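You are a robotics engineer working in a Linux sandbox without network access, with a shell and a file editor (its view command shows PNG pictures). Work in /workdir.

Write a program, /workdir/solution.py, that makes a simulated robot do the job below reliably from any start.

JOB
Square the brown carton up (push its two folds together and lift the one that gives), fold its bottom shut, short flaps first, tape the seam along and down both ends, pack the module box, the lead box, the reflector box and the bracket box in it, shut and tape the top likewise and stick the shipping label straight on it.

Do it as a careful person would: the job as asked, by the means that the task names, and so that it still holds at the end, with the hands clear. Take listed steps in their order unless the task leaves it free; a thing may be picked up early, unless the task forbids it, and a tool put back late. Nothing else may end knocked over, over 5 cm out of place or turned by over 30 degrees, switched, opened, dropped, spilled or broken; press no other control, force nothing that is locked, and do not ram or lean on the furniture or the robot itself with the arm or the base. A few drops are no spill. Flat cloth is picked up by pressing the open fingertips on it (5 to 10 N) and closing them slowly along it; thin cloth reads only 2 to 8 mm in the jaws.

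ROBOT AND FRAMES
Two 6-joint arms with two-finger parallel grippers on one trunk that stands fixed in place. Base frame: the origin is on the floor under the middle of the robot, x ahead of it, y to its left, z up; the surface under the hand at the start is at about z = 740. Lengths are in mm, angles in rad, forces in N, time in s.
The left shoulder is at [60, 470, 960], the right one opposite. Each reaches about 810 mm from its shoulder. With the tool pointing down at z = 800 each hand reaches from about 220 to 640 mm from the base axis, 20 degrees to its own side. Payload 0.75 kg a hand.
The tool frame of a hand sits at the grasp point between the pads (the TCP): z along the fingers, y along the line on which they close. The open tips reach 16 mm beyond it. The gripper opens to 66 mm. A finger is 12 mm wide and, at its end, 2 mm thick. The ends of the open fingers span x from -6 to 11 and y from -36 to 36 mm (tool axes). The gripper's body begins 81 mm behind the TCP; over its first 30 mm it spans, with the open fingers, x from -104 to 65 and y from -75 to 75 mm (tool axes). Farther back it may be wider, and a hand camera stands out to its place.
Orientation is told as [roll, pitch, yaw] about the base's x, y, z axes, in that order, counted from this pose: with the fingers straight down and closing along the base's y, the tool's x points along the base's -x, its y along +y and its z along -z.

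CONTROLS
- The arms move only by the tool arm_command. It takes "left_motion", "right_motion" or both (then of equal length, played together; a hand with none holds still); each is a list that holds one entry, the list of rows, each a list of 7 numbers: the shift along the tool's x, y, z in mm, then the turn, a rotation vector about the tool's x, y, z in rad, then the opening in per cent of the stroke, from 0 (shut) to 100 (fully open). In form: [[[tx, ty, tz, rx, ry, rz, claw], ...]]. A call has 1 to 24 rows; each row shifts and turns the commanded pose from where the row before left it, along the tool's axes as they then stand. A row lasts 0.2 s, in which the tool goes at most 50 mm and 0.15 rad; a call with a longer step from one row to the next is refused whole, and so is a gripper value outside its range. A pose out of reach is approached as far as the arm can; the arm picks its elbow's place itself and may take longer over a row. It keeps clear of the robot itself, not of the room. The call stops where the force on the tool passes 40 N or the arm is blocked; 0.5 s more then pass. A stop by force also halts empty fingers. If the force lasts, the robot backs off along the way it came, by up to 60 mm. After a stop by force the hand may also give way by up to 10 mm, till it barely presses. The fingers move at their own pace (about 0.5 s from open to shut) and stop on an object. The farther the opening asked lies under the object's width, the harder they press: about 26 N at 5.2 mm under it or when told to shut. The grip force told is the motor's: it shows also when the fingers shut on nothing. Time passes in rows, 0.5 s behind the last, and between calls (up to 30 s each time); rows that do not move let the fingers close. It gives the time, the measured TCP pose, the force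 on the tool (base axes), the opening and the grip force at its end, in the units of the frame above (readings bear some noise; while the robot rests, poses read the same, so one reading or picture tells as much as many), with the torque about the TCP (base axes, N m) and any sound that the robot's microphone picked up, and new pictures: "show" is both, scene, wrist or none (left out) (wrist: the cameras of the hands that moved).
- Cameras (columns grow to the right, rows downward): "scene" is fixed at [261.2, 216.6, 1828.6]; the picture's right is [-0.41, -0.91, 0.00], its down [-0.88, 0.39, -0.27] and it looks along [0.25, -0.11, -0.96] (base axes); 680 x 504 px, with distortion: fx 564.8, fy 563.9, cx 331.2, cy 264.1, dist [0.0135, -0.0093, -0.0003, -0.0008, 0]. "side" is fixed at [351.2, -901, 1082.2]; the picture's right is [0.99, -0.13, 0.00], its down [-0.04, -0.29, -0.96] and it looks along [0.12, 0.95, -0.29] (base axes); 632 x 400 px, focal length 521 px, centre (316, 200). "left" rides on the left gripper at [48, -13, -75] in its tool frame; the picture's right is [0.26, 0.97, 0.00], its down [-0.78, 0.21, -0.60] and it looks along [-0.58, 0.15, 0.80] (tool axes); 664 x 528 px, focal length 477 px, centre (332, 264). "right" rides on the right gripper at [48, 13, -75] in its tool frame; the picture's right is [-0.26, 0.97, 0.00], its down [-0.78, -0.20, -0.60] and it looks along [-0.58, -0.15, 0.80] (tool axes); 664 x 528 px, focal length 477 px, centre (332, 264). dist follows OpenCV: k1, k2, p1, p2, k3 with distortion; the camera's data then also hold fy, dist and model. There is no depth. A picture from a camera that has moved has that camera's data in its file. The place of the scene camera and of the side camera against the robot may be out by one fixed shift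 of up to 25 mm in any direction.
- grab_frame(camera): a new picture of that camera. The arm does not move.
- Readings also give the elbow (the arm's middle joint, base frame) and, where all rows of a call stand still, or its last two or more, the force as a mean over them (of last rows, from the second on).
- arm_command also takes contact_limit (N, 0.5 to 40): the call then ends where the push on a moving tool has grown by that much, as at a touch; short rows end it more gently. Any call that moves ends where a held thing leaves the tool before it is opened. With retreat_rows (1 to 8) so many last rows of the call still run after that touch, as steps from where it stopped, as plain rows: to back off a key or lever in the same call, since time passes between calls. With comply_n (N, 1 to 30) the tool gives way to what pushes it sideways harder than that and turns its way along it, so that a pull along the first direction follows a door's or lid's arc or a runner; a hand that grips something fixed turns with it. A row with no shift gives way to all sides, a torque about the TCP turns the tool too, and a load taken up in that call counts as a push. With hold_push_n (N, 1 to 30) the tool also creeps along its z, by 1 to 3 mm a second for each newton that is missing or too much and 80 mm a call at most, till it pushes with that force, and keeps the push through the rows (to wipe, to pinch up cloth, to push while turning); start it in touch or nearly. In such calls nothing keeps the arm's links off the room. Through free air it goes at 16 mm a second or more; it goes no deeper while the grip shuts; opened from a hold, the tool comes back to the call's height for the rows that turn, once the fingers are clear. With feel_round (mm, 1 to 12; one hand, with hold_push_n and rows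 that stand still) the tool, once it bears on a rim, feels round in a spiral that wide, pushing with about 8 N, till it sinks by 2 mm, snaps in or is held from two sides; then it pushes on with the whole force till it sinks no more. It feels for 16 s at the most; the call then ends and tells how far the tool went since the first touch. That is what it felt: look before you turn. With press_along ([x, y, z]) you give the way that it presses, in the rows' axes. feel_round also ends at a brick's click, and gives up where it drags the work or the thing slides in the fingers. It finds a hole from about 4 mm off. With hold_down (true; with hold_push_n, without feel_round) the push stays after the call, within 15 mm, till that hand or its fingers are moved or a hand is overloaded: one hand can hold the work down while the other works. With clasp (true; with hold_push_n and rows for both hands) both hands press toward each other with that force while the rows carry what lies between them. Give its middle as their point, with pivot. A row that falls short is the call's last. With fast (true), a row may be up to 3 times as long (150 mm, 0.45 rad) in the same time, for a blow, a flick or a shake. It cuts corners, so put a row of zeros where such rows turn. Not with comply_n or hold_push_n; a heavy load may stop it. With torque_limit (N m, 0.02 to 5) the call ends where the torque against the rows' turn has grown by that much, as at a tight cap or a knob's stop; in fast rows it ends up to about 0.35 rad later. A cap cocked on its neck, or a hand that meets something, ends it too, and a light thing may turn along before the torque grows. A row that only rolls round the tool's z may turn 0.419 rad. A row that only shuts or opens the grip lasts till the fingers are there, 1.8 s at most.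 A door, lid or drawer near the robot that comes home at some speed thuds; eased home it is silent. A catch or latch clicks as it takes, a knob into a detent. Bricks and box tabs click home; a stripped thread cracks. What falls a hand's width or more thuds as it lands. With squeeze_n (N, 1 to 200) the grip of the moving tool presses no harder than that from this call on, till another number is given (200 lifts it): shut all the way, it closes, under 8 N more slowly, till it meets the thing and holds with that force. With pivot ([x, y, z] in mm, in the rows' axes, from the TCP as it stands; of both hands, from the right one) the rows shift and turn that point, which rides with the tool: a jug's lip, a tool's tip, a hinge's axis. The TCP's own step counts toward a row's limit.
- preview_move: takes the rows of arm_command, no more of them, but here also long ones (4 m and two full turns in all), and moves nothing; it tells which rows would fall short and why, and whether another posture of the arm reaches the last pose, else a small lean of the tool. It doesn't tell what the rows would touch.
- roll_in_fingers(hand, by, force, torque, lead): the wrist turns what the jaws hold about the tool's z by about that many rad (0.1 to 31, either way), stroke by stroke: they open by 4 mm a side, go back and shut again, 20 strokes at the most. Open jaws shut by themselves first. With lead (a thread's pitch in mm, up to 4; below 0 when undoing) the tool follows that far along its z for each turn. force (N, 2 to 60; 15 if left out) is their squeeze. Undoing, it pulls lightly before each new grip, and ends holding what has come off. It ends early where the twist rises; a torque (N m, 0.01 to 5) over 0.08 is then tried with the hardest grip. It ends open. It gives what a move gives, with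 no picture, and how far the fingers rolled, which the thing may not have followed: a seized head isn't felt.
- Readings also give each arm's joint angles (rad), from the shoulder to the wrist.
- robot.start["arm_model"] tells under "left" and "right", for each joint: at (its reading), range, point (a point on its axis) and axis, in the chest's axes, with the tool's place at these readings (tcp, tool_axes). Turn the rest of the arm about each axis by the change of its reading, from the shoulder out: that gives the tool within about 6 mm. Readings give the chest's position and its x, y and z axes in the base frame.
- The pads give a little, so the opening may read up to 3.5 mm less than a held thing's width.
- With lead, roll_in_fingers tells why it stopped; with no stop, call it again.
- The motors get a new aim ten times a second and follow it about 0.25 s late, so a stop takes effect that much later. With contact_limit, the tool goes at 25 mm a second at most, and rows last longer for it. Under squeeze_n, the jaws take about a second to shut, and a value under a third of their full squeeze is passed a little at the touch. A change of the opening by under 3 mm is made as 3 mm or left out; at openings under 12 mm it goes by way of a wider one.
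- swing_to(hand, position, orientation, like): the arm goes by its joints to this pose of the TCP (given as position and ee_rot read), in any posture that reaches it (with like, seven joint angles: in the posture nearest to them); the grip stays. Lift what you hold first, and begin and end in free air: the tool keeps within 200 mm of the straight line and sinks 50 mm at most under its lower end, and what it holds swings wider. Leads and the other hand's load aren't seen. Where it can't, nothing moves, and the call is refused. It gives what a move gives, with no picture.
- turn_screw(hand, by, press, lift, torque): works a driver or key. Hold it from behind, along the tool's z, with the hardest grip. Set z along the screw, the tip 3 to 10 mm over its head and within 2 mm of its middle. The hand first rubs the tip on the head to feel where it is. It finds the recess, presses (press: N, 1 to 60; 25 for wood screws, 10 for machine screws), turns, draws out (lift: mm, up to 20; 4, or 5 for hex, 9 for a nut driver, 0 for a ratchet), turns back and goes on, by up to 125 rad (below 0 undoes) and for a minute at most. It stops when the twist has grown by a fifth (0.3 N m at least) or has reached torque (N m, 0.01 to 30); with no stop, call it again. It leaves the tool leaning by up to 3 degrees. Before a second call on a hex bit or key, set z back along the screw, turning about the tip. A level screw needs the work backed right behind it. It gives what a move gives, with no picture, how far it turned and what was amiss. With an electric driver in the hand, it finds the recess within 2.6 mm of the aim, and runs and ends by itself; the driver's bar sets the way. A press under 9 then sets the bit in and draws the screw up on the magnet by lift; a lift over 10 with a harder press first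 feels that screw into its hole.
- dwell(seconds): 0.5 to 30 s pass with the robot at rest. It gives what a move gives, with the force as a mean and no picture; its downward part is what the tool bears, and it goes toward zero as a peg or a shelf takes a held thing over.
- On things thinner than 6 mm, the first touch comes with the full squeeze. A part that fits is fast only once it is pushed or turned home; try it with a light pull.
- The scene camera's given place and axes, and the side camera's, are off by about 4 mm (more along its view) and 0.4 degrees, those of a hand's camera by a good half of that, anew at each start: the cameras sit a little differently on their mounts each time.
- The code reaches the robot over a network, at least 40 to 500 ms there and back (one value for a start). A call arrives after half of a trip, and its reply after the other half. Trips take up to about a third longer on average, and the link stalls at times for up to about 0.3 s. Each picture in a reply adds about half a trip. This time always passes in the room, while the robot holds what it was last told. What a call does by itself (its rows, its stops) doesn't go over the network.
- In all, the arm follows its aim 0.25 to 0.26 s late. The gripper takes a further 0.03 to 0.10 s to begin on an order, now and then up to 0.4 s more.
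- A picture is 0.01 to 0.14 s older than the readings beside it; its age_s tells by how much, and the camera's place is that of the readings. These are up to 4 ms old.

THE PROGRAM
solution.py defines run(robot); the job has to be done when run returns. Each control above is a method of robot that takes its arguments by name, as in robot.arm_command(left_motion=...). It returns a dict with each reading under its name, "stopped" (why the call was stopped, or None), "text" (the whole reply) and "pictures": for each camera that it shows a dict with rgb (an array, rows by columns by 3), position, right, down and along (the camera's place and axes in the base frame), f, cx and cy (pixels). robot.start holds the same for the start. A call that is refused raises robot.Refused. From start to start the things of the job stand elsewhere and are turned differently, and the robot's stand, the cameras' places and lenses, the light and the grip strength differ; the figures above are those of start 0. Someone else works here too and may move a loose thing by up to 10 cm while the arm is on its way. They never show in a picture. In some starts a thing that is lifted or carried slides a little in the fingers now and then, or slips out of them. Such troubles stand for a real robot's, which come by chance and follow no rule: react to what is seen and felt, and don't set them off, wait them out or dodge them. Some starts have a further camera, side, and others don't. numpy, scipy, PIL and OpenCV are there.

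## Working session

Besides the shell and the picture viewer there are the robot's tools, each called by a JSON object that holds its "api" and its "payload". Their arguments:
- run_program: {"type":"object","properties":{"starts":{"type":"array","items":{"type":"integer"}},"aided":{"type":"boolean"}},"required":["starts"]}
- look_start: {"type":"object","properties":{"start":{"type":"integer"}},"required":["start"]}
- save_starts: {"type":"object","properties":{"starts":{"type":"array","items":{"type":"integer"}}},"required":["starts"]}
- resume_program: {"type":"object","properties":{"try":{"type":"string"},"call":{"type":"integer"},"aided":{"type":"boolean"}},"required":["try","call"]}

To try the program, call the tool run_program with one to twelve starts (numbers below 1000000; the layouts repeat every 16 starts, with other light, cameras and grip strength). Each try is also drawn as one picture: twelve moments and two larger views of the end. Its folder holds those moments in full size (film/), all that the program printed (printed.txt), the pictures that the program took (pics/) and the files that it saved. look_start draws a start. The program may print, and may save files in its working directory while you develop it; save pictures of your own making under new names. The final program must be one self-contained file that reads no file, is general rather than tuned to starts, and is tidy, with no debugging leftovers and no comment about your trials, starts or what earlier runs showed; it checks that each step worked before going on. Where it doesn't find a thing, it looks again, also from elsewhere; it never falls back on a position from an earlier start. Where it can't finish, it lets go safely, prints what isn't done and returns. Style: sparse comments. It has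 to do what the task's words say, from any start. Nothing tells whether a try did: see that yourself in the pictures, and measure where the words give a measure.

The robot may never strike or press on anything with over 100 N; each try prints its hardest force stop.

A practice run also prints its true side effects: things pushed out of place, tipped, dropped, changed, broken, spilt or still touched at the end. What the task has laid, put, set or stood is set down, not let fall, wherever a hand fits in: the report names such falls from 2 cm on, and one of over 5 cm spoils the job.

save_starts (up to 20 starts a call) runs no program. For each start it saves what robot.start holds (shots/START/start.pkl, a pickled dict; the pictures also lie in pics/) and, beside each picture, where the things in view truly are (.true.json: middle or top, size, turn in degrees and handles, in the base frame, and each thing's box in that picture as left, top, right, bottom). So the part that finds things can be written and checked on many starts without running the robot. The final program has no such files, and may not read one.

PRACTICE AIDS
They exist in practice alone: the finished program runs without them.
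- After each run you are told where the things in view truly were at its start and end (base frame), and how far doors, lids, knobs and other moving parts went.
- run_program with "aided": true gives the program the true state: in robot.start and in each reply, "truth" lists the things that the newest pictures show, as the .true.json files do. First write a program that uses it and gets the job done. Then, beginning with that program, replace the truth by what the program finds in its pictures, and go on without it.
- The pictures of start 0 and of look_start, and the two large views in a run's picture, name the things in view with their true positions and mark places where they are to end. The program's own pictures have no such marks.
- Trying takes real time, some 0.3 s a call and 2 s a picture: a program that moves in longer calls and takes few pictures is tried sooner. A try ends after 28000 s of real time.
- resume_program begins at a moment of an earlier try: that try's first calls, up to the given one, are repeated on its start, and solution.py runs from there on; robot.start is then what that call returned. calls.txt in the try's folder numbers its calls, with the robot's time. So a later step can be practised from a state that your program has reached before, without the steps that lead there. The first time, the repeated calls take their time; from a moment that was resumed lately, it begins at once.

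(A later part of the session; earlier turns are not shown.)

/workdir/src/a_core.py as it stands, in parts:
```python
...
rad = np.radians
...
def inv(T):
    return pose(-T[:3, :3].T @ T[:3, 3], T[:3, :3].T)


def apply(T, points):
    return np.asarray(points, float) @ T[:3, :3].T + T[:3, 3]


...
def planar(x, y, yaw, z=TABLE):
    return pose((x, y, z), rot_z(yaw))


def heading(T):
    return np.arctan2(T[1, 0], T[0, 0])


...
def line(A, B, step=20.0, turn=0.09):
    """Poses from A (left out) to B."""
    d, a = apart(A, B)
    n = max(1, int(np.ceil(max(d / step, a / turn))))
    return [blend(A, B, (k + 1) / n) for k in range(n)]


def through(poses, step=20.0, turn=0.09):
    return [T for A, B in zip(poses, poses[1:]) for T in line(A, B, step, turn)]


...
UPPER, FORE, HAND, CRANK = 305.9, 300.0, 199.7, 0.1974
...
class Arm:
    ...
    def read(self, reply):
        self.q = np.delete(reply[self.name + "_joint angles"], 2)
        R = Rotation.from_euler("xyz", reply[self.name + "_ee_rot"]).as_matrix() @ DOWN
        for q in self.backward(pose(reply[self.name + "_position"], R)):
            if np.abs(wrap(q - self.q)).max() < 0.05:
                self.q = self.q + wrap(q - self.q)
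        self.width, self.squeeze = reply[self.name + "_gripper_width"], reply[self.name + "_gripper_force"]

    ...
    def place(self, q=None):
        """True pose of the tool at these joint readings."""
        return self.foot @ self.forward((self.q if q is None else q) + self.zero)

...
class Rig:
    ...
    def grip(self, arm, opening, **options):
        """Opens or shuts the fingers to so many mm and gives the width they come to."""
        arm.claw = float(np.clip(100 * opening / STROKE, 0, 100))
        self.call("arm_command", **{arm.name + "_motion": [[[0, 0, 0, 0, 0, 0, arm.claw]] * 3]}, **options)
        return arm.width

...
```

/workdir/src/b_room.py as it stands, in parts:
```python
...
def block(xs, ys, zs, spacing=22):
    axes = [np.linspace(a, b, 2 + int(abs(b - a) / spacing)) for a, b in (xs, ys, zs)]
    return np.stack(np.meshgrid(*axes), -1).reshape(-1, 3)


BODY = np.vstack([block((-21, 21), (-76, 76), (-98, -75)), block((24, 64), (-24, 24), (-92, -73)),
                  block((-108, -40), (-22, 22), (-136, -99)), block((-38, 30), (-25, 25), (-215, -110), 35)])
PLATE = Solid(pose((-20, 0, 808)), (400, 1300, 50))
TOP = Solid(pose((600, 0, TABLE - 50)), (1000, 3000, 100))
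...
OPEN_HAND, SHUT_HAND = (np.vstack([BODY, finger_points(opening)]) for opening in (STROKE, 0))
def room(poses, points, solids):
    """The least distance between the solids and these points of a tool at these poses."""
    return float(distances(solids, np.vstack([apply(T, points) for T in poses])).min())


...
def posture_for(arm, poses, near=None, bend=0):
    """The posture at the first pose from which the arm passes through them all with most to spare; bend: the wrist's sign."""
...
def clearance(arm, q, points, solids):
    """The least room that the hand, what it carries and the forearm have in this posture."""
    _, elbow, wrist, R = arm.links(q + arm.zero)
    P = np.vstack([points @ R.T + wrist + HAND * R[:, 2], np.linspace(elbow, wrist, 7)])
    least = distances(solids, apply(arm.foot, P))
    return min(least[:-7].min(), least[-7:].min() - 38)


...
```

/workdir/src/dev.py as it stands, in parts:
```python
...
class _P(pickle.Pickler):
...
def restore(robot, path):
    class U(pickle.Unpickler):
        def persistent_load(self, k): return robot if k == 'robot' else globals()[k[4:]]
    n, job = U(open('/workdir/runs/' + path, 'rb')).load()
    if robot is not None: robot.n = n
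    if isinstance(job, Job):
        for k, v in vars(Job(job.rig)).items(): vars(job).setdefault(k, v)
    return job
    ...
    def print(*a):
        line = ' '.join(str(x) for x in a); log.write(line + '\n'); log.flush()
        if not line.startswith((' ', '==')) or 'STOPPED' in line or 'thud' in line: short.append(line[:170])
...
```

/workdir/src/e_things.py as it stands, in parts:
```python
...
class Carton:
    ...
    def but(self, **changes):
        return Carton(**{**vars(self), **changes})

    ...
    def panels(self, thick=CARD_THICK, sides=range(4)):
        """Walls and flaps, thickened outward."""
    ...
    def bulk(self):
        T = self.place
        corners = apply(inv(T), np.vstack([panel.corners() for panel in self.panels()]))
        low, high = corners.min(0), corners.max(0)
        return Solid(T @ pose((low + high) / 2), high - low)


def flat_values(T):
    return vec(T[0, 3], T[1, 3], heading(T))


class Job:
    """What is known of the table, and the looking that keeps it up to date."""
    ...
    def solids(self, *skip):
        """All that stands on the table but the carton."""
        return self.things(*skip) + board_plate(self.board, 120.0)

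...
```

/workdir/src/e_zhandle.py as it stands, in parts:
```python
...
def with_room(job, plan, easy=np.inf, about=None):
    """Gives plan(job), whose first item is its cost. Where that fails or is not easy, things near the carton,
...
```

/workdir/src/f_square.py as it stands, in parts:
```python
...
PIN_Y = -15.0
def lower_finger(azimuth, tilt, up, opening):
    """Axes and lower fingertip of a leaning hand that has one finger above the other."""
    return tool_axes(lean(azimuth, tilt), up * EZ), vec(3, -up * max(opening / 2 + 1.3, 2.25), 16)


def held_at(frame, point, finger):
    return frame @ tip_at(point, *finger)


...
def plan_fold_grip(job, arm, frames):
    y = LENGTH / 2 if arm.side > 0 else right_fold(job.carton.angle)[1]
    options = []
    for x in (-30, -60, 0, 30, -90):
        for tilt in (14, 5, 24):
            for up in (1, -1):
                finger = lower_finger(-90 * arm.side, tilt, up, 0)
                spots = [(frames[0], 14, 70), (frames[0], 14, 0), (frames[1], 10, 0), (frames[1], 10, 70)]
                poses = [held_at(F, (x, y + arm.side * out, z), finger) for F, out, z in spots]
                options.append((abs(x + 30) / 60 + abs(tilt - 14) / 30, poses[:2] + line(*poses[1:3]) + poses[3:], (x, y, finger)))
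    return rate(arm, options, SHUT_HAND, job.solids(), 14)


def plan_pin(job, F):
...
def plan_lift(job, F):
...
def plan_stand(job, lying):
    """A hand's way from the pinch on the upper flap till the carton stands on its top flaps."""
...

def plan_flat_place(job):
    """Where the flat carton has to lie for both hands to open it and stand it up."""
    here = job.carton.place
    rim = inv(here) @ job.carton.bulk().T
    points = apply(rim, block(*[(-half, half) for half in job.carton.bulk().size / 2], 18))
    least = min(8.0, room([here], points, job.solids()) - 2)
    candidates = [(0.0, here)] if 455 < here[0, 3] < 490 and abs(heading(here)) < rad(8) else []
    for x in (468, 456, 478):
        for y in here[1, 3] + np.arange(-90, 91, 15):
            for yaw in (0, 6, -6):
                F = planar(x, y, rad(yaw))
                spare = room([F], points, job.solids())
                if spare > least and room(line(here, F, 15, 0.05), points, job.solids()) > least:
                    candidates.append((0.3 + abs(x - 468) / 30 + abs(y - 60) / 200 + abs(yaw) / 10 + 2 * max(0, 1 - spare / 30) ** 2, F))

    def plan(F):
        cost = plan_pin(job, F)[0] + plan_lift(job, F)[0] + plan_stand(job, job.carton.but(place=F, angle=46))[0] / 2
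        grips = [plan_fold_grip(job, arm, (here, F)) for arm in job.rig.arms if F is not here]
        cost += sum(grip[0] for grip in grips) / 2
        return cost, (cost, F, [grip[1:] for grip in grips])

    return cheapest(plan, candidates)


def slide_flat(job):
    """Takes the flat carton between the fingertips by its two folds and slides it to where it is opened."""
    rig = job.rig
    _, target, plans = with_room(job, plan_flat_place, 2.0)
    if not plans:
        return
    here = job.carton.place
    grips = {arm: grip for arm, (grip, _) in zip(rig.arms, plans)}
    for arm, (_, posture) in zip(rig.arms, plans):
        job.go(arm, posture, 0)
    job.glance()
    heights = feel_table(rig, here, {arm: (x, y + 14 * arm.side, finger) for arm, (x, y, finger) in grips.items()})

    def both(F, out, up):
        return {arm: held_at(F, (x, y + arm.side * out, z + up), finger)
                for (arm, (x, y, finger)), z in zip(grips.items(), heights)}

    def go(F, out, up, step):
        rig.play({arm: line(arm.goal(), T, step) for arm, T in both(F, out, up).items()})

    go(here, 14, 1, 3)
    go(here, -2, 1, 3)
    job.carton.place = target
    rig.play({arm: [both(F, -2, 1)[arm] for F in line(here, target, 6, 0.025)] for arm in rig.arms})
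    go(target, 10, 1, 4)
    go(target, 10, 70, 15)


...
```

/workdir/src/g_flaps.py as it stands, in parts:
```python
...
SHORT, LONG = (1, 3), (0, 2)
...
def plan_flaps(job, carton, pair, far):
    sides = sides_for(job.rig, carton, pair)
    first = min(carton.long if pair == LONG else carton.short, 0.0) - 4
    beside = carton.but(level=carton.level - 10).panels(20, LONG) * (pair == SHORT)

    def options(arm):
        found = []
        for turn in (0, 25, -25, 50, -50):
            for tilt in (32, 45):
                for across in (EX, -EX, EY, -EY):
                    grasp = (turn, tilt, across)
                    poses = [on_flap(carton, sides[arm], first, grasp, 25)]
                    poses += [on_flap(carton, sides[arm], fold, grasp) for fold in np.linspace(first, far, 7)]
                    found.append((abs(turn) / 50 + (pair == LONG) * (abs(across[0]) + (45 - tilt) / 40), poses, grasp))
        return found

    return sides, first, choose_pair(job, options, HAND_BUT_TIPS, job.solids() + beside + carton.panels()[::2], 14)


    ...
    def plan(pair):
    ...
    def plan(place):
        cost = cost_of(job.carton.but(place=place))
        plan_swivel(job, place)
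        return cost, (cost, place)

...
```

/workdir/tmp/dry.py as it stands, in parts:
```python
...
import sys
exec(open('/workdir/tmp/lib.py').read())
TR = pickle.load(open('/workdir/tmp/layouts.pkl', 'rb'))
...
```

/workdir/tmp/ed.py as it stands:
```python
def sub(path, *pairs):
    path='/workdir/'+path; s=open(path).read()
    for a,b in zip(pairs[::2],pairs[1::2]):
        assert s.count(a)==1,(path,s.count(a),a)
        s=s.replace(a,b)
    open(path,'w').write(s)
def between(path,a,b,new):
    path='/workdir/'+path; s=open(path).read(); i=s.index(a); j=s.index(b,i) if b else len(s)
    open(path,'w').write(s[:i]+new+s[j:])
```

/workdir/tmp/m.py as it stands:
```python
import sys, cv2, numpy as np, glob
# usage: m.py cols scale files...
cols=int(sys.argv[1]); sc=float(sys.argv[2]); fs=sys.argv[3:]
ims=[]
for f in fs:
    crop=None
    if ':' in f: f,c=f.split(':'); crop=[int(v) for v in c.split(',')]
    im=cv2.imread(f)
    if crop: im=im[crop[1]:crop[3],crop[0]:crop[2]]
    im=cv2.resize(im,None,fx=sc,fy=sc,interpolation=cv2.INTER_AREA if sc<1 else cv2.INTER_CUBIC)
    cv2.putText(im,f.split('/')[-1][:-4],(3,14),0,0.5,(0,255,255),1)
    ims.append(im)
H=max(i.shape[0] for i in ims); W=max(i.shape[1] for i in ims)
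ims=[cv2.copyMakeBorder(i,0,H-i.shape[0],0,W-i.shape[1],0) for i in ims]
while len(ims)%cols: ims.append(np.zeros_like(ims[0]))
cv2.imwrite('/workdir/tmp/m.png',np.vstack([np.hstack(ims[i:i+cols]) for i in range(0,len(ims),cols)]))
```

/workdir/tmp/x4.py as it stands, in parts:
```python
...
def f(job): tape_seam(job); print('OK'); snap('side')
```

View /workdir/tmp/m.png

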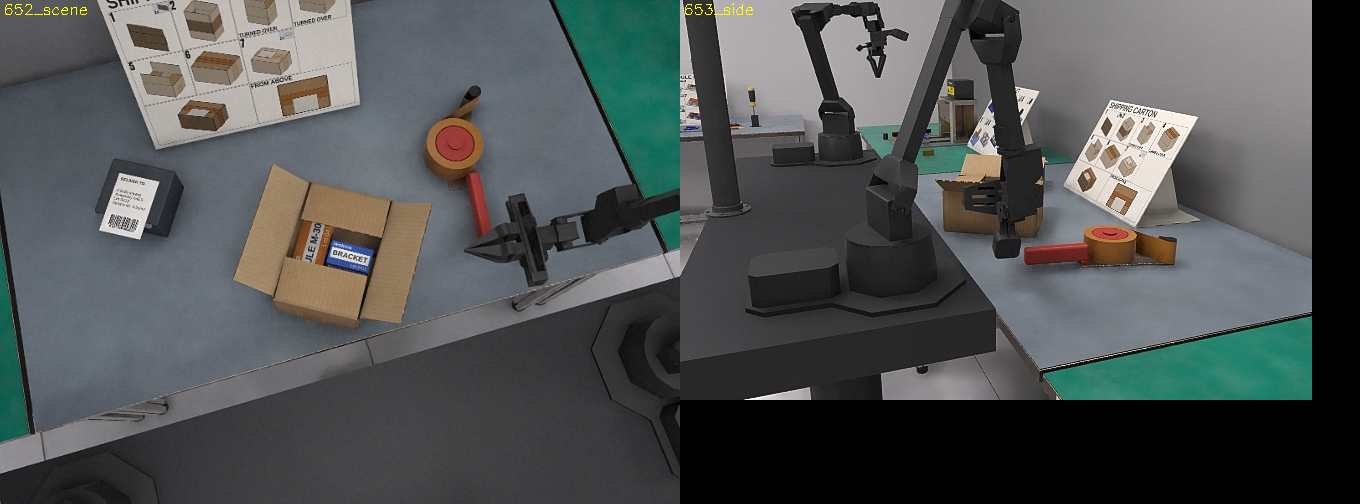

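```bash
cd /workdir && cat > tmp/p.py <<'EOF'
exec(open('tmp/ed.py').read())
sub('src/g_flaps.py', 'job.solids() + beside + carton.panels()[::2], 14)', 'job.solids() + beside + carton.panels()[::2] + [TOP], 14)')
EOF
python3 tmp/p.py; cat > tmp/q.py <<'EOF'
exec(open('/workdir/tmp/lib.py').read())
job = restore(None, '094_start7/ck_failed.pkl'); arm = job.rig.right
sides, first, plans = plan_flaps(job, job.carton, LONG, 91.)
for a,(g,q) in plans.items(): print(a.name, g, np.degrees(q), a.place(q)[:3,3], a.place(q)[:3,2]*100, clearance(a,q,BODY,[TOP]))
job = restore(None, '094_start10/ck_failed.pkl')
print(job.edge, job.span, flat_values(job.board), {k:flat_values(v) for k,v in job.places.items()})
_c = cheapest
import collections
def cheapest(plan, candidates, tried=30):
    log = collections.Counter()
    def p(c):
        try: r = plan(c); log['ok']+=1; return r
        except Failed as e:
            log[traceback.extract_tb(e.__traceback__)[2].name + ':' + str(e)[:18]] += 1; raise
    try: return _c(p, candidates, tried)
    finally:
        if 'flat_place' in plan.__qualname__ or 'aside' in plan.__qualname__ : print(plan.__qualname__, len(candidates), dict(log))
try: with_room(job, plan_flat_place, 2.0)
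except Exception as e: print(repr(e))
EOF
python3 tmp/q.py;  python3 tmp/m.py 1 1 $(ls runs/094_start10/pics/*scene.png | tail -1)
```

```text
right (25, 45, array([0., 1., 0.])) [ 30.   37.1 136.6 -55.2 -81.4   9.3] [ 310.5 -145.2  845.9] [ 11.   98.8 -10.5] 48.76416
left (25, 45, array([0., 1., 0.])) [  20.    49.8   93.7   92.4   77.9 -146.1] [461.  127.5 845.9] [-11.  -98.8 -10.5] 48.76416
236.0 [-724.  472.] [ 674.1 -225.8    0.1] {'tape gun': array([ 411.5, -387.4,   -0.1]), 'label': array([581.2, 148.7,   0.1]), 'module box': array([535.8, 317.2,  -0.2]), 'lead box': array([295.5, 335.8,  -1.7]), 'reflector box': array([410.2, 224. ,   0. ]), 'bracket box': array([ 407.1, -552. ,    0.8])}
plan_flat_place.<locals>.plan 0 {}
plan_aside.<locals>.<lambda> 6 {'ok': 1}
plan_aside.<locals>.plan 18 {'ok': 7}
plan_flat_place.<locals>.plan 0 {}
plan_aside.<locals>.<lambda> 10 {'ok': 1}
plan_aside.<locals>.plan 27 {'ok': 1}
plan_flat_place.<locals>.plan 0 {}
plan_aside.<locals>.<lambda> 14 {'ok': 1}
plan_aside.<locals>.plan 58 {'ok': 1}
plan_flat_place.<locals>.plan 0 {}
plan_aside.<locals>.<lambda> 12 {'ok': 1}
plan_aside.<locals>.plan 122 {'ok': 1}
plan_flat_place.<locals>.plan 0 {}
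plan_aside.<locals>.plan 13 {'ok': 1}
plan_flat_place.<locals>.plan 3 {'plan_pin:the left hand find': 3}
plan_aside.<locals>.<lambda> 6 {'ok': 1}
plan_aside.<locals>.plan 18 {'ok': 7}
plan_aside.<locals>.<lambda> 10 {'ok': 1}
plan_aside.<locals>.plan 18 {'ok': 1}
plan_flat_place.<locals>.plan 0 {}
plan_aside.<locals>.<lambda> 6 {'ok': 1}
plan_aside.<locals>.plan 18 {'ok': 7}
plan_aside.<locals>.<lambda> 14 {'ok': 1}
plan_aside.<locals>.plan 36 {'ok': 1}
plan_flat_place.<locals>.plan 0 {}
plan_aside.<locals>.<lambda> 6 {'ok': 1}
plan_aside.<locals>.plan 18 {'ok': 7}
plan_aside.<locals>.<lambda> 12 {'ok': 1}
plan_aside.<locals>.plan 122 {'ok': 1}
plan_flat_place.<locals>.plan 0 {}
plan_aside.<locals>.<lambda> 6 {'ok': 1}
plan_aside.<locals>.plan 18 {'ok': 7}
plan_aside.<locals>.plan 13 {'ok': 1}
plan_flat_place.<locals>.plan 3 {'plan_pin:the left hand find': 3}
plan_aside.<locals>.<lambda> 10 {'ok': 1}
plan_aside.<locals>.plan 27 {'ok': 1}
plan_aside.<locals>.<lambda> 14 {'ok': 1}
plan_aside.<locals>.plan 45 {'ok': 1}
plan_flat_place.<locals>.plan 0 {}
plan_aside.<locals>.<lambda> 10 {'ok': 1}
plan_aside.<locals>.plan 27 {'ok': 1}
plan_aside.<locals>.<lambda> 12 {'ok': 1}
plan_aside.<locals>.plan 122 {'ok': 1}
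plan_flat_place.<locals>.plan 0 {}
plan_aside.<locals>.<lambda> 10 {'ok': 1}
plan_aside.<locals>.plan 27 {'ok': 1}
plan_aside.<locals>.plan 13 {'ok': 1}
plan_flat_place.<locals>.plan 3 {'plan_pin:the left hand find': 3}
plan_aside.<locals>.<lambda> 14 {'ok': 1}
plan_aside.<locals>.plan 58 {'ok': 1}
plan_aside.<locals>.<lambda> 12 {'ok': 1}
plan_aside.<locals>.plan 122 {'ok': 1}
plan_flat_place.<locals>.plan 0 {}
plan_aside.<locals>.<lambda> 14 {'ok': 1}
plan_aside.<locals>.plan 58 {'ok': 1}
plan_aside.<locals>.plan 13 {'ok': 1}
plan_flat_place.<locals>.plan 3 {'plan_pin:the left hand find': 3}
plan_aside.<locals>.<lambda> 12 {'ok': 1}
plan_aside.<locals>.plan 122 {'ok': 1}
plan_aside.<locals>.plan 16 {'ok': 1}
plan_flat_place.<locals>.plan 7 {'plan_pin:the left hand find': 7}
plan_aside.<locals>.<lambda> 6 {'ok': 1}
plan_aside.<locals>.plan 18 {'ok': 7}
plan_aside.<locals>.<lambda> 10 {'ok': 1}
plan_aside.<locals>.plan 18 {'ok': 1}
plan_aside.<locals>.<lambda> 14 {'ok': 1}
plan_aside.<locals>.plan 32 {'ok': 1}
plan_flat_place.<locals>.plan 0 {}
plan_aside.<locals>.<lambda> 6 {'ok': 1}
plan_aside.<locals>.plan 18 {'ok': 7}
plan_aside.<locals>.<lambda> 10 {'ok': 1}
plan_aside.<locals>.plan 18 {'ok': 1}
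plan_aside.<locals>.<lambda> 12 {'ok': 1}
plan_aside.<locals>.plan 122 {'ok': 1}
plan_flat_place.<locals>.plan 0 {}
plan_aside.<locals>.<lambda> 6 {'ok': 1}
plan_aside.<locals>.plan 18 {'ok': 7}
plan_aside.<locals>.<lambda> 10 {'ok': 1}
plan_aside.<locals>.plan 18 {'ok': 1}
plan_aside.<locals>.plan 13 {'ok': 1}
plan_flat_place.<locals>.plan 3 {'plan_pin:the left hand find': 3}
plan_aside.<locals>.<lambda> 6 {'ok': 1}
plan_aside.<locals>.plan 18 {'ok': 7}
plan_aside.<locals>.<lambda> 14 {'ok': 1}
plan_aside.<locals>.plan 36 {'ok': 1}
plan_aside.<locals>.<lambda> 12 {'ok': 1}
plan_aside.<locals>.plan 122 {'ok': 1}
plan_flat_place.<locals>.plan 0 {}
plan_aside.<locals>.<lambda> 6 {'ok': 1}
plan_aside.<locals>.plan 18 {'ok': 7}
plan_aside.<locals>.<lambda> 14 {'ok': 1}
plan_aside.<locals>.plan 36 {'ok': 1}
plan_aside.<locals>.plan 13 {'ok': 1}
plan_flat_place.<locals>.plan 3 {'plan_pin:the left hand find': 3}
plan_aside.<locals>.<lambda> 6 {'ok': 1}
plan_aside.<locals>.plan 18 {'ok': 7}
plan_aside.<locals>.<lambda> 12 {'ok': 1}
plan_aside.<locals>.plan 122 {'ok': 1}
plan_aside.<locals>.plan 16 {'ok': 1}
plan_flat_place.<locals>.plan 7 {'plan_pin:the left hand find': 7}
plan_aside.<locals>.<lambda> 10 {'ok': 1}
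plan_aside.<locals>.plan 27 {'ok': 1}
plan_aside.<locals>.<lambda> 14 {'ok': 1}
plan_aside.<locals>.plan 45 {'ok': 1}
plan_aside.<locals>.<lambda> 12 {'ok': 1}
plan_aside.<locals>.plan 122 {'ok': 1}
plan_flat_place.<locals>.plan 0 {}
plan_aside.<locals>.<lambda> 10 {'ok': 1}
plan_aside.<locals>.plan 27 {'ok': 1}
plan_aside.<locals>.<lambda> 14 {'ok': 1}
plan_aside.<locals>.plan 45 {'ok': 1}
plan_aside.<locals>.plan 13 {'ok': 1}
plan_flat_place.<locals>.plan 3 {'plan_pin:the left hand find': 3}
plan_aside.<locals>.<lambda> 10 {'ok': 1}
plan_aside.<locals>.plan 27 {'ok': 1}
plan_aside.<locals>.<lambda> 12 {'ok': 1}
plan_aside.<locals>.plan 122 {'ok': 1}
plan_aside.<locals>.plan 16 {'ok': 1}
plan_flat_place.<locals>.plan 7 {'plan_pin:the left hand find': 7}
plan_aside.<locals>.<lambda> 14 {'ok': 1}
plan_aside.<locals>.plan 58 {'ok': 1}
plan_aside.<locals>.<lambda> 12 {'ok': 1}
plan_aside.<locals>.plan 122 {'ok': 1}
plan_aside.<locals>.plan 16 {'ok': 1}
plan_flat_place.<locals>.plan 7 {'plan_pin:the left hand find': 7}
Failed('the left hand finds no way to get there')
```

View /workdir/tmp/m.png

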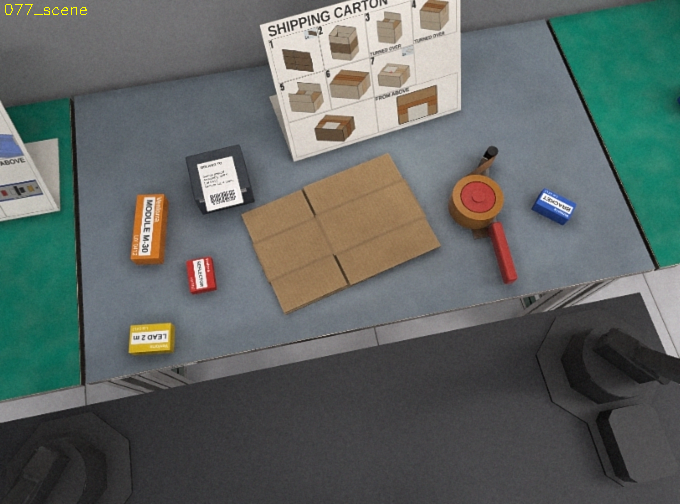

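```bash
cd /workdir && cat > tmp/q.py <<'EOF'
exec(open('/workdir/tmp/lib.py').read())
job = restore(None, '094_start10/ck_failed.pkl')
job.places['tape gun'] = planar(470,-480,0,769); job.places.pop('bracket box')
here = job.carton.place
rim = inv(here) @ job.carton.bulk().T
points = apply(rim, block(*[(-half, half) for half in job.carton.bulk().size / 2], 18))
print(room([here], points, job.solids()))
def ok(f,*a):
    try: return round(f(*a)[0],1)
    except Failed: return None
for x in (456,468):
  for y in range(-8,-110,-15):
    for yaw in (0,-6,6):
        F = planar(x,y,rad(yaw))
        print(x,y,yaw,'spare %.0f path %.0f'%(room([F],points,job.solids()), room(line(here,F,15,.05),points,job.solids())), ok(plan_pin,job,F), ok(plan_lift,job,F), ok(plan_stand,job,job.carton.but(place=F,angle=46)), [ok(plan_fold_grip,job,a,(here,F)) for a in job.rig.arms])
F = planar(456,-68,0); arm=job.rig.left
for az in (0,-10,-20):
  for up in (1,-1):
    steep, flat = (lower_finger(az, tilt, up, 0) for tilt in (30, 47))
    poses = [held_at(F, (x, PIN_Y, z), finger) for x, z, finger in ((-138, 50, steep), (-138, 0, steep), (-123, 4, flat), (-140, 20, flat))]
    print(az, up, room(poses, OPEN_HAND, [PLATE]), posture_for(arm, poses[:1] + through(poses, 20, 0.15))[0], [np.linalg.norm(apply(T,(0,0,-HAND))-arm.shoulder).round() for T in poses])
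EOF
python3 tmp/q.py
```

```text
19.08983039855957
456 -8 0 spare -12 path -12 None -0.1 1.3 [0.0, 0.0]
456 -8 -6 spare -4 path -12 None -0.1 4.2 [0.0, 0.0]
456 -8 6 spare -8 path -8 None -0.1 0.5 [0.0, 0.0]
456 -23 0 spare -1 path -9 None -0.1 1.3 [0.0, 0.0]
456 -23 -6 spare 10 path -7 None -0.1 3.3 [0.0, 0.0]
456 -23 6 spare -6 path -6 None -0.1 0.5 [0.0, 0.0]
456 -38 0 spare 13 path -1 None -0.1 1.3 [0.0, 0.0]
456 -38 -6 spare 24 path -3 None -0.1 3.3 [0.0, 0.0]
456 -38 6 spare 1 path 1 None -0.1 0.6 [0.0, 0.0]
456 -53 0 spare 28 path -0 None -0.1 1.3 [0.0, 0.0]
456 -53 -6 spare 39 path 2 None -0.1 3.3 [0.0, 0.0]
456 -53 6 spare 16 path 3 None -0.1 0.7 [0.0, 0.0]
456 -68 0 spare 43 path 8 None -0.1 1.3 [0.0, 0.0]
456 -68 -6 spare 54 path 2 None -0.1 3.6 [0.0, 0.0]
456 -68 6 spare 31 path 8 None -0.1 0.8 [0.0, 0.0]
456 -83 0 spare 58 path 9 None -0.1 1.3 [0.0, 0.0]
456 -83 -6 spare 52 path 6 None -0.1 3.6 [np.float64(0.0), 0.0]
456 -83 6 spare 46 path 11 None -0.1 0.8 [0.0, 0.0]
456 -98 0 spare 60 path 10 None -0.1 1.4 [np.float64(0.0), 0.0]
456 -98 -6 spare 51 path 10 None -0.1 None [np.float64(0.1), 0.0]
456 -98 6 spare 61 path 13 None 0.0 0.8 [0.0, 0.1]
468 -8 0 spare -12 path -12 -0.1 -0.1 0.5 [0.0, 0.0]
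468 -8 -6 spare -6 path -12 -0.2 -0.1 1.0 [0.0, 0.0]
468 -8 6 spare -12 path -12 0.8 -0.1 0.5 [0.0, 0.0]
468 -23 0 spare -1 path -9 0.2 -0.1 0.5 [0.0, 0.0]
468 -23 -6 spare 9 path -11 -0.2 -0.1 1.1 [0.0, 0.0]
468 -23 6 spare -12 path -12 1.3 -0.1 0.5 [0.0, 0.0]
468 -38 0 spare 14 path -8 0.8 -0.1 0.5 [0.0, 0.0]
468 -38 -6 spare 24 path -4 -0.1 -0.1 1.2 [0.0, 0.0]
468 -38 6 spare 2 path -3 1.9 -0.1 0.6 [0.0, 0.0]
468 -53 0 spare 29 path 0 1.3 -0.1 0.5 [0.0, 0.0]
468 -53 -6 spare 38 path -4 0.2 -0.1 1.3 [0.0, 0.0]
468 -53 6 spare 17 path 2 2.9 -0.1 0.7 [0.0, 0.0]
468 -68 0 spare 44 path 3 1.9 -0.1 0.5 [0.0, 0.0]
468 -68 -6 spare 42 path -0 0.8 -0.1 1.3 [0.0, 0.0]
468 -68 6 spare 32 path 2 None -0.1 0.8 [0.0, 0.0]
468 -83 0 spare 49 path 7 3.1 -0.1 0.6 [0.0, 0.0]
468 -83 -6 spare 41 path 6 1.3 -0.1 1.3 [np.float64(0.1), 0.0]
468 -83 6 spare 47 path 5 None -0.1 0.8 [0.0, 0.0]
468 -98 0 spare 49 path 8 None -0.1 0.7 [np.float64(0.1), 0.0]
468 -98 -6 spare 40 path 6 2.2 -0.1 1.3 [np.float64(0.3), 0.0]
468 -98 6 spare 56 path 8 None 0.0 0.8 [np.float64(0.0), 0.2]
0 1 2.3282928466796875 0.05941179985548106 [np.float64(577.0), np.float64(577.0), np.float64(572.0), np.float64(567.0)]
0 -1 2.3282928466796875 0.08649435363227131 [np.float64(571.0), np.float64(571.0), np.float64(566.0), np.float64(561.0)]
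-10 1 0.1915130615234375 0.1665126871809708 [np.float64(559.0), np.float64(560.0), np.float64(546.0), np.float64(541.0)]
-10 -1 1.2333984375 0.1857098316001733 [np.float64(554.0), np.float64(554.0), np.float64(541.0), np.float64(535.0)]
-20 1 0.21954345703125 0.23877587267954004 [np.float64(543.0), np.float64(544.0), np.float64(522.0), np.float64(516.0)]
-20 -1 4.2333221435546875 0.25581670724208905 [np.float64(538.0), np.float64(539.0), np.float64(517.0), np.float64(511.0)]
```

```bash
cd /workdir && cat > tmp/p.py <<'EOF'
exec(open('tmp/ed.py').read())
between('src/f_square.py', '    least = min(8.0, room([here], points, job.solids()) - 2)', 'def slide_flat(', '''    least = min(8.0, room([here], points, job.solids()) - 2)
    candidates = [(0.0, [here])] if 455 < here[0, 3] < 490 and abs(heading(here)) < rad(8) else []
    for x, y, yaw in product((468, 462, 478), here[1, 3] + np.arange(-90, 91, 15), (0, 6, -6, -11)):
        F = planar(x, y, rad(yaw))
        spare = room([F], points, job.solids())
        for way in ([here, F], [here, planar(here[0, 3], y, heading(here)), F]):
            if spare > least and room(through(way, 15, 0.05), points, job.solids()) > least:
                candidates.append((0.1 * len(way) + abs(x - 468) / 30 + abs(y - 60) / 200 + abs(yaw) / 10
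                                   + 2 * max(0, 1 - spare / 30) ** 2, way))
                break

    def plan(way):
        F = way[-1]
        cost = plan_pin(job, F)[0] + plan_lift(job, F)[0] + plan_stand(job, job.carton.but(place=F, angle=46))[0] / 2
        grips = [plan_fold_grip(job, arm, way) for arm in job.rig.arms if way[1:]]
        cost += sum(grip[0] for grip in grips) / 2
        return cost, (cost, way, [grip[1:] for grip in grips])

    return cheapest(plan, candidates)


''')
sub('src/f_square.py', '''                spots = [(frames[0], 14, 70), (frames[0], 14, 0), (frames[1], 10, 0), (frames[1], 10, 70)]
''', '''                spots = [(frames[0], 14, 70), *((F, 12, 0) for F in frames), (frames[-1], 10, 70)]
''', 'poses[:2] + line(*poses[1:3]) + poses[3:]', 'poses[:2] + through(poses[1:-1]) + poses[-1:]',
'''    _, target, plans = with_room(job, plan_flat_place, 2.0)
    if not plans:
        return
    here = job.carton.place
''', '''    _, way, plans = with_room(job, plan_flat_place, 2.0)
    if not plans:
        return
    here, target = way[0], way[-1]
''', 'for F in line(here, target, 6, 0.025)]', 'for F in through(way, 6, 0.025)]')
EOF
python3 tmp/p.py; cat > tmp/q.py <<'EOF'
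exec(open('/workdir/tmp/lib.py').read())
job = restore(None, '094_start10/ck_failed.pkl')
def slide_gun(job, T): job.places['tape gun'] = T; print('slide', flat_values(T))
Job.survey = lambda *a, **k: None
c, way, g = with_room(job, plan_flat_place, 2.0); print(c, [flat_values(F)*(1,1,57.3) for F in way])
EOF
python3 tmp/q.py; for n in 0 7 15; do echo == $n; grep -v "^==" runs/094_start$n/log.txt | grep -B3 -A3 -E "^make square|^pack:" | cut -c1-230; done; cat tmp/dry.py | head -80
```

```text
slide [ 440. -420.    0.]
1.2817123462132112 [array([438. ,  -8.4,  12.6]), array([438. , -53.4,  12.6]), array([468. , -53.4,  -6. ])]
== 0
  survey [152] [417.  70.] az -91 177 th 54 short 0 long 0 | true [([358.0, 120.0, 866.0], -91.0, 90)]
  glance [160] | true [420.  76. 866.] az 88 axis [   0    0 -100] th 55 
   #161 arm_command: stopped in row 14 (right hand): the held thing left the tool; the commanded pose is now the measured one | STOPPED stopped in row 14 (right hand): the held thing left the tool; the commanded pose is n
make square: stopped in row 14 (right hand): the held thing left the tool; the commanded pose is now the measured one
  survey [168] [409.  65.] az 79 177 th 69 short 0 long 0 | true [([347.0, 110.0, 866.0], -101.0, 90)]
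  glance [175] | true [413.  71. 866.] az 79 axis [   0    0 -100] th 70 
  survey [182] [401.  64.] az 70 177 th 84 short 0 long 0 | true [([334.0, 101.0, 866.0], -110.0, 90)]
== 7
  survey [150] [421.  29.] az -91 177 th 51 short 0 long 0 | true [([362.0, 81.0, 866.0], -92.0, 90)]
  glance [158] | true [422.  32. 866.] az 88 axis [   0    0 -100] th 52 
   #159 arm_command: stopped in row 15 (right hand): the held thing left the tool; the commanded pose is now the measured one | STOPPED stopped in row 15 (right hand): the held thing left the tool; the commanded pose is n
make square: stopped in row 15 (right hand): the held thing left the tool; the commanded pose is now the measured one
  survey [165] [432.  32.] az 79 177 th 65 short 0 long 0 | true [([370.0, 80.0, 866.0], -102.0, 90)]
  glance [172] | true [432.  36. 866.] az 78 axis [   0    0 -100] th 66 
  survey [179] [399.  32.] az 70 177 th 85 short 0 long 0 | true [([328.0, 66.0, 866.0], -109.0, 90)]
== 15
  survey [516] [401.  37.] az -10 103 th 90 short 0 long -57 | true [([397.0, -41.0, 792.0], 169.0, 90)]
  glance [521] | true [409.  35. 792.] az -11 axis [  0   0 100] th 88 bt=-58 fb=90 ft=-60 rb=90
  survey [528] [401.  38.] az -10 103 th 90 short 0 long -57 | true [([397.0, -40.0, 792.0], 169.0, 90)]
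pack: the fingers have not met the lead box
  survey [543] [401.  38.] az -10 103 th 90 short 0 long -57 | true [([397.0, -40.0, 792.0], 169.0, 90)] lead box [ 451.4  219.4 -128.1]
  glance [551] | true [410.  36. 792.] az -11 axis [  0   0 100] th 88 bb=90 bt=-58 fb=90 ft=-60
  survey [559] [387.  -5.] az -15 103 th 90 short 0 long -57 | true [([376.0, -81.0, 792.0], 164.0, 90)]
# kinematic dry run with perfect perception: python3 tmp/dry.py layouts...
import sys
exec(open('/workdir/tmp/lib.py').read())
TR = pickle.load(open('/workdir/tmp/layouts.pkl', 'rb'))
class Fake:
    class Refused(Exception): pass
    def __init__(s, n): s.start = pickle.load(open(f'/workdir/shots/{n}/start.pkl', 'rb')); s.t = 0; s.calls = 0
    def reply(s, **k):
        r = dict(time=s.t, stopped=None, text='heard: rip', pictures={}, truth=[])
        for a in RIG.arms:
            T = a.forward(a.aim); r[a.name + '_position'] = T[:3, 3]; r[a.name + '_ee_rot'] = Rotation.from_matrix(T[:3, :3] @ DOWN).as_euler('xyz'); r[a.name + '_joint angles'] = np.insert(a.aim, 2, 0)
            w = 0
            for name, P in list(JOB.places.items()):
                if name == 'tape gun' and np.linalg.norm(apply(P, (-39, -18, 0)) - T[:3, 3]) < 15: w = 22
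                if name in BOXES and distances([Solid(P, JOB.sizes[name])], T[:3, 3])[0] < 8 and s.open[a.name]: w = np.abs(T[:3, 1] @ P[:3, :3]) @ JOB.sizes[name]
            if a in JOB.held: w = a.width
            r[a.name + '_gripper_width'] = max(a.claw * .66, w); r[a.name + '_gripper_force'] = 26; r[a.name + '_contact_force'] = r[a.name + '_ft_torque'] = [0, 0, 0]
            s.open[a.name] = r[a.name + '_gripper_width'] > 10
        s.calls += 1
        return r
    open = dict(left=True, right=True)
    arm_command = swing_to = dwell = grab_frame = reply
def fake_survey(job, *expected, free=(), wanted=()):
    job.park()
    c = job.carton
    if c.lying and c.angle > 30: c.angle = 45.0
    if 'drawn' in vars(job): job.places[job.drawn[0]] = job.drawn[1]; del job.drawn
Job.survey = fake_survey; Job.glance = lambda job: None
Job.sight = lambda *a: True
Job.sight_carton = lambda job, view, expected, *a, **k: expected[0]
Rig.look = lambda *a: None
tape_on = lambda *a: np.ones(3)
def seam_taped(job):
    job.n_seam = getattr(job, 'n_seam', 0) + 1
    return 0.0 if job.n_seam == 3 else 1.0
sight_label = lambda job, T: T
sight_roller = lambda job: None
Job.look_in_hand = lambda *a: None
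_draw = draw_near
def draw_near(job, name):
    B = job.places[name]; job.drawn = (name, shifted(B, -75 * unit((B[:3, 3] - job.rig.left.shoulder) * (1, 1, 0)))); print('   (draw near)', name); _draw(job, name)
_slide, _take = slide_gun, take_box
def slide_gun(job, T): print('   (slide gun)', (flat_values(T) * (1, 1, 57.3)).round()); _slide(job, T)
_pb = Job.put_back
def put_back(job, arm):
    name = job.held[arm][0]; _pb(job, arm)
    if name != 'tape gun': print('   (aside)', name, (flat_values(job.places[name]) * (1, 1, 57.3)).round())
Job.put_back = put_back
def dry(n, verbose=False):
    global RIG, JOB
    robot = Fake(n % 16); RIG = Rig(robot); JOB = job = Job(RIG); L = TR[n]
    job.edge, job.board, job.carton = L['edge'], planar(*L['board']), Carton(planar(*L['carton']), angle=2.0, lying=True)
    job.span = L['span']; job.places = {k: v.copy() for k, v in L['places'].items()}; job.feeder = job.places['label']; job.gun_home = job.places['tape gun']
    for a in RIG.arms: RIG.swing(a, parked(a))
    out = []
    for k, step in list(enumerate(FLAT_STEPS))[2:]:
        t = time.process_time(); c = robot.calls
        try: step[0](job, *step[1:])
        except Failed as e:
            print(n, 'FAILED', k, step[0].__name__, step[1:], e, [f'{f.name}:{f.lineno}' for f in traceback.extract_tb(e.__traceback__)][1:], _told(job.carton)); return job
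        if verbose: print(' ', k, step[0].__name__, f'{time.process_time() - t:.1f}s {robot.calls - c} calls', _told(job.carton))
    stand_back(job)
    print(n, 'ok', robot.calls, 'calls', _told(job.carton), {k[:3]: v[:2, 3].round() for k, v in job.packed.items()})
    return job
if __name__ == '__main__':
    ns = [int(a) for a in sys.argv[1:]] or range(16)
    for n in ns: dry(n, len(ns) == 1); sys.stdout.flush()
```

```bash
cd /workdir && cat src/i_pack.py src/j_label.py
```

```text
# ---------------------------------------------------------------- packing

FLOOR = 2 * CARD_THICK + 0.6
INSIDE = (WIDTH - CARD_THICK) / 2
PACKING_AZIMUTHS = (-15, -35, 5)


def packed_solids(job, carton):
    return [Solid(carton.place @ T, job.sizes[name]) for name, T in job.packed.items()]


def slots_for(job, name):
    """Places in the carton's frame. The module box lies along one wall and the others are stacked across
    beside it, in the middle, where the short flaps do not sweep."""
    size = job.sizes[name]
    if name == "module box":
        return [pose((0, 0, FLOOR + size[2] / 2), rot_z(yaw)) for yaw in (0, np.pi)]
    side = -np.sign(job.packed["module box"][1, 3])
    below = FLOOR + sum(job.sizes[other][2] for other in job.packed if other != "module box")
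    y = INSIDE - size[0] / 2 + 2.5 if below == FLOOR else 30
    return [pose((0, side * y, below + size[2] / 2), rot_z(yaw)) for yaw in (np.pi / 2, -np.pi / 2)]


def plan_put(job, carton, arm, name, hold):
    """The way down into the carton. Beside the module box, a box slides down the wall."""
    size, options = job.sizes[name], []
    for slot in slots_for(job, name):
        y, z = slot[1:3, 3]
        over = max(12, FLOOR + 48 + size[2] / 2 - z)
        for gap in (0, 6, 12):
            way = [(0, -y / 2, 125 + size[2] / 2 - z), (0, -y / 4, over + 15), (0, -y / 4, over), (0, 0, over), (0, 0, gap)]
            poses = [carton.place @ shifted(slot, d) @ hold for d in way]
            options.append((gap / 10, poses, (poses, slot)))
    points = np.vstack([BODY, finger_points(min(STROKE, width_in(size, hold) + 7))])
    return rate(arm, options, points, carton.panels() + packed_solids(job, carton) + job.solids(name), 8)


def plan_shove(job, carton, arm):
    """The fingertips' way to push the module box against the wall on this arm's side."""
    side, size = arm.side * np.sign(carton.place[1, 1]), job.sizes["module box"]
    first, last = job.packed["module box"][1, 3] - side * size[1] / 2, side * (INSIDE - size[1] + 1)
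    options, z = [], FLOOR + size[2] - 12
    for begin in (-14, -20, -26, -32):
        for end in (0, 8, -8):
            for roll in (0, 180):
                start = first - side * (11 - begin / 4)
                spots = [(start, 135, begin), (start, z, begin), (last, z, end), (last - 10 * side, z, end), (start, 135, begin)]
                poses = [carton.place @ touch(vec(0, y, up), -side * EY, stance(90 * side, tilt, roll)) for y, up, tilt in spots]
                options.append((abs(end) / 30 - (begin + 14) / 40, poses, (poses, side)))
    return rate(arm, options, SHUT_HAND, carton.panels() + job.solids(), 8)


def shove_module(job):
    rig = job.rig
    job.survey(free=("long",), wanted=["lead box"])
    arm = rig.left if job.places["lead box"][1, 3] > 0 else rig.right
    arrange(job, lambda carton: plan_shove(job, carton, arm)[0] / 2, PACKING_AZIMUTHS, 35 * arm.side)
    _, (poses, side), posture = plan_shove(job, job.carton, arm)
    job.go(arm, posture, 0)
    job.glance()
    rig.move(arm, poses[1], step=12)
    rig.move(arm, *poses[2:4], step=4)
    rig.move(arm, poses[4], step=12)
    job.packed["module box"][1, 3] = side * (INSIDE - job.sizes["module box"][1] / 2)


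def plan_pick(job, carton, name, grasps):
    def plan(grasp):
        arm, hold, _ = grasp
        check(room(reaching(job.places[name] @ hold), OPEN_HAND, carton.panels()) > 12, f"the carton is in the way of the {name}")
        cost = plan_put(job, carton, arm, name, hold)[0]
        return cost, (cost, grasp)

    return cheapest(plan, grasps)


def plan_draw(job, carton, arm, name):
    """The fingertips' way to hook over the far edge of a box and draw it closer."""
    box, size, solids = job.places[name], job.sizes[name], job.solids(name) + [carton.bulk()]
    toward, options = azimuth_of(box[:3, 3] - arm.shoulder), []
    for axis, half in ((sign * box[:3, k], size[k] / 2) for k in (0, 1) for sign in (1, -1)):
        off = wrap(azimuth_of(axis) - toward, 360)
        barred = room([shifted(box, -d * axis) for d in (25, 50, 80)], Solid(pose(), size).points(), solids) < 3
        for tilt, turn, aside, roll in product((42, 32, 52), (0, 12, -12, 25, -25, 45, -45), (0, 14), (0, 180)):
            if max(abs(off), abs(off - turn)) < 70:
                spot = box[:3, 3] + size[2] / 2 * EZ + axis * (half + 7 + 9 * np.tan(rad(tilt))) + np.copysign(aside, off) * np.cross(EZ, axis)
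                poses = [tip_at(spot + d, stance(toward + turn, tilt, roll))
                         for d in (30 * EZ, -10 * EZ, -10 * EZ - 90 * axis, 40 * EZ - 85 * axis)]
                options.append((abs(off) / 60 + tilt / 60 + abs(turn) / 90 + aside / 50 + 3 * barred, poses, poses))
    return rate(arm, options, SHUT_HAND, solids + [TOP], 12)


def draw_near(job, name):
    arm = job.rig.left if job.places[name][1, 3] > 0 else job.rig.right
    arrange(job, lambda carton: plan_draw(job, carton, arm, name)[0] / 2, PACKING_AZIMUTHS, -70 * arm.side)
    _, poses, posture = plan_draw(job, job.carton, arm, name)
    job.go(arm, posture, 0)
    job.glance()
    job.rig.move(arm, *poses[1:], step=6)
    job.survey(free=("long",), wanted=[name])


def easiest(grasps, name):
    check(grasps, f"no hand can take the {name}")
    return min(cost for cost, _ in grasps), grasps


def fetch(job, name):
    """Takes a box that lies where the carton has to stand and sets it down at the side."""
    arrange(job, lambda carton: easiest(grasps_for(job, name, job.solids(name) + [carton.bulk()]), name)[0] / 2,
            PACKING_AZIMUTHS, -np.copysign(70, job.places[name][1, 3]))
    plan_aside(job, name, [job.carton.bulk()])[1]()
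    job.survey(free=("long",), wanted=[name])


def pick(job, name):
    def plan(job):
        return easiest(grasps_for(job, name, job.solids(name)), name)

    def prepare():
        _, grasps = with_room(job, plan, 1.5, name)
        arrange(job, lambda carton: plan_pick(job, carton, name, grasps)[0] / 2, PACKING_AZIMUTHS, 35 * grasps[0][1][0].side)

    for _ in range(3):
        if not grasps_for(job, name, board_plate(job.board, 120.0)):
            draw_near(job, name)
    try:
        prepare()
    except Failed:
        fetch(job, name)
        prepare()
    _, grasp = plan_pick(job, job.carton, name, plan(job)[1])
    take_box(job, name, *grasp)
    return grasp[0]


def pack(job, name):
    rig = job.rig
    holding = [arm for arm, (held, _) in job.held.items() if held == name]
    job.survey(free=("long",), wanted=[name] * (not holding))
    arm = holding[0] if holding else pick(job, name)
    job.go(arm, plan_put(job, job.carton, arm, name, job.held[arm][1])[2])
    job.check_grip(arm)
    job.glance()
    hold = job.held[arm][1]
    _, (poses, slot), _ = plan_put(job, job.carton, arm, name, hold)
    rig.move(arm, poses[0], step=14)
    rig.settle(arm)
    rig.move(arm, poses[1], step=12)
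    rig.move(arm, *poses[2:], step=5)
    check(arm.miss()[2] < 12, f"the {name} does not go down into the carton")
    job.let_go(arm)
    rig.grip(arm, width_in(job.sizes[name], hold) + 7)
    job.loose.remove(name)
    job.packed[name] = slot
    rig.move(arm, shifted(poses[-1], 22 * EZ), step=5)
    rig.move(arm, poses[0], step=14)


# ---------------------------------------------------------------- the label

LABEL_END = LABEL[0] / 2
PINCH = vec(13 - LABEL_END, 0, 0)
DROOP = rad(11)
DABS = [(s, 0) for s in (30, 49, 12, -5, -22, -37, -51)] + [(s * way, 27 * way) for way in (1, -1) for s in range(-50, 51, 20)]


def pinching(up, tilt):
    return lower_finger(0, 90 - tilt, up, 0)[0]


def plan_peel(job):
    """The left hand's way onto the label's free end and off the feeder with it."""
    label, options = job.places["label"], []
    for up in (1, -1):
        for turn in (0, 20, -20):
            for tilt in (14, 20, 26):
                spots = [((-45, 0, 12), tilt), ((-25, 0, 0), tilt), ((0, 0, 0), tilt), ((0, 0, 12), tilt + 4),
                         ((4, 0, 40), 32), ((-10, 0, 100), 32)]
                poses = [label @ tip_at(PINCH + d, rot_z(rad(turn)) @ pinching(up, t)) for d, t in spots]
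                options.append((tilt / 20 + abs(turn) / 10, poses, (poses, label @ pose(PINCH, rot_y(rad(tilt) + DROOP)) @ pose(-PINCH))))
    return choose(job.rig.left, options, np.vstack([BODY, finger_points(26)]), job.solids("label") + [job.carton.bulk(), TOP], 12)


def laying(spot, hold):
    """The left hand's way down with the label: the far end touches first and the hand swings about it."""
    first = spot @ pose((LABEL_END, 0, 0), rot_y(rad(26) + DROOP)) @ pose((-LABEL_END, 0, 0)) @ hold
    reach = LABEL_END - PINCH[0] - 2
    arc = [spot[:3, :3] @ (reach * vec(-np.cos(a), 0, np.sin(a))) for a in np.linspace(rad(26) + DROOP, rad(4), 12)]
    return [shifted(first, 40 * EZ)] + [shifted(first, point - arc[0]) for point in arc]


def plan_press(job, spot, solids=()):
    options = []
    for azimuth in (130, 100, 160, 70):
        for tilt in (25, 35):
            for roll in (0, 180):
                R = stance(azimuth, tilt, roll)
                poses = [spot @ touch(vec(*point, 0), EZ, R) for point in DABS]
                poses.insert(0, shifted(poses[0], 50 * EZ))
                if not solids or room(poses[:2], SHUT_HAND, solids) > 18:
                    options.append((tilt / 40, poses, poses))
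    return rate(job.rig.right, options, SHUT_HAND, job.solids("label"))


def plan_label(job, carton, hold):
    """On which half of the top the label goes, and both hands' ways there."""
    def plan(spot):
        way = laying(spot, hold)
        beside = Solid(carton.top() @ pose((0, 0, -55)), (2 * END, WIDTH + 6, 106))
        cost, _, posture = rate(job.rig.left, [(0, way + [shifted(way[-1], spot[:3, :3] @ (-50, 0, 30))], None)],
                                BODY, job.solids("label") + [beside, TOP], 15)
        more, *pressing = plan_press(job, spot, hand_solids(way[-1], 12))
        return cost + more, (cost + more, spot, posture, pressing)

    top = carton.facing_away().top()
    return cheapest(plan, [(0, top @ pose((0, y, 0), rot_z(yaw))) for y in (31, -31) for yaw in (0, np.pi)])


def peel_label(job):
    rig, arm = job.rig, job.rig.left
    (poses, held), _ = plan_peel(job)
    hold = inv(held) @ poses[2]
    arrange(job, lambda carton: plan_label(job, carton, hold)[0] / 2, (-40, -55, -25, -70))
    (poses, held), posture = plan_peel(job)
    job.go(arm, posture, 26)
    job.glance()
    rig.move(arm, poses[1], step=8)
    rig.settle(arm, within=1.0)
    rig.move(arm, poses[2], step=5)
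    rig.grip(arm, 0)
    rig.move(arm, *poses[3:], step=4, turn=0.04)
    job.take_up(arm, "label", inv(held) @ poses[2])
    job.loose.remove("label")


def sight_label(job, T):
    """The label's pose near T, shifted and turned in its own plane, or None."""
    view = job.rig.look()
    hands = [solid for arm in job.rig.arms for solid in arm_solids(arm)]
    hidden = view.shade(hands + board_plate(job.board))
    fit, share, x = best_fit(view, blobs(view.pale() & ~hidden, 300)[0], hidden,
                             lambda v: [Solid(T @ planar(*v, 0), LABEL)], [np.zeros(3)], (8, 8, 0.2))
    return T @ planar(*x, 0) if fit > 0.8 and share > 0.45 else None


def lay_label(job):
    rig = job.rig
    left, right = rig.arms
    hold = job.held[left][1]
    _, spot, posture, (pressing, press_posture) = plan_label(job, job.carton, hold)
    job.go(left, posture)
    rig.settle(left)
    job.glance()
    seen = sight_label(job, left.place() @ inv(hold))
    if seen is None:
        job.let_go(left)
        job.loose.append("label")
        raise Failed("the label is not in the fingers")
    way = laying(spot, inv(seen) @ left.place())
    rig.move(left, *way[:2], step=6)
    rig.play({left: way[2:]})
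    job.let_go(left)
    job.label = spot
    job.go(right, press_posture, 0)
    rig.move(right, shifted(pressing[1], 8 * EZ), step=12)
    rig.move(right, pressing[1], step=3)
    right.load = [(10 * EZ, TIP)]
    rig.play({right: [pressing[1]] * 2})
    lower = way[-1][:3, 1] * np.sign(way[-1][2, 1])
    rig.play({left: [shifted(way[-1], lower * opening / 2) for opening in (4, 8, 12, 12, 12)]}, {left: [12] * 5})
    rig.move(left, shifted(left.goal(), spot[:3, :3] @ (-22, 0, 1)), step=3)
    rig.move(left, shifted(left.goal(), spot[:3, :3] @ (-30, 0, 30)), step=8)
    lift_off(rig, right)


def press_label(job):
    rig, arm = job.rig, job.rig.right
    _, poses, posture = plan_press(job, job.label)
    job.go(arm, posture, 0)
    rig.move(arm, shifted(poses[1], 8 * EZ), step=12)
    dab = [(7, 0), (3, 0), (0, 9), (0, 9), (1, 0), (7, 0)]
    rig.play({arm: [shifted(T, up * EZ) for T in poses[1:] for up, _ in dab]},
             loads={arm: [[(push * EZ, TIP)] for _ in DABS for _, push in dab]})
    lift_off(rig, arm)


def stick_label(job):
    left = job.rig.left
    job.survey(wanted=["label"] * ("label" in job.loose))
    if "label" in job.loose:
        peel_label(job)
    if left in job.held:
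        lay_label(job)
    job.park(left)
    press_label(job)
    job.survey()
    top = job.carton.top()
    spots = [top @ pose((0, y, 0)) for y in (31, -31)]
    seen = [inv(top) @ T for T in (sight_label(job, spot) for spot in spots) if T is not None]
    check(seen and abs(wrap(heading(seen[0]), np.pi)) < rad(5), "the label does not lie straight on the carton")
```

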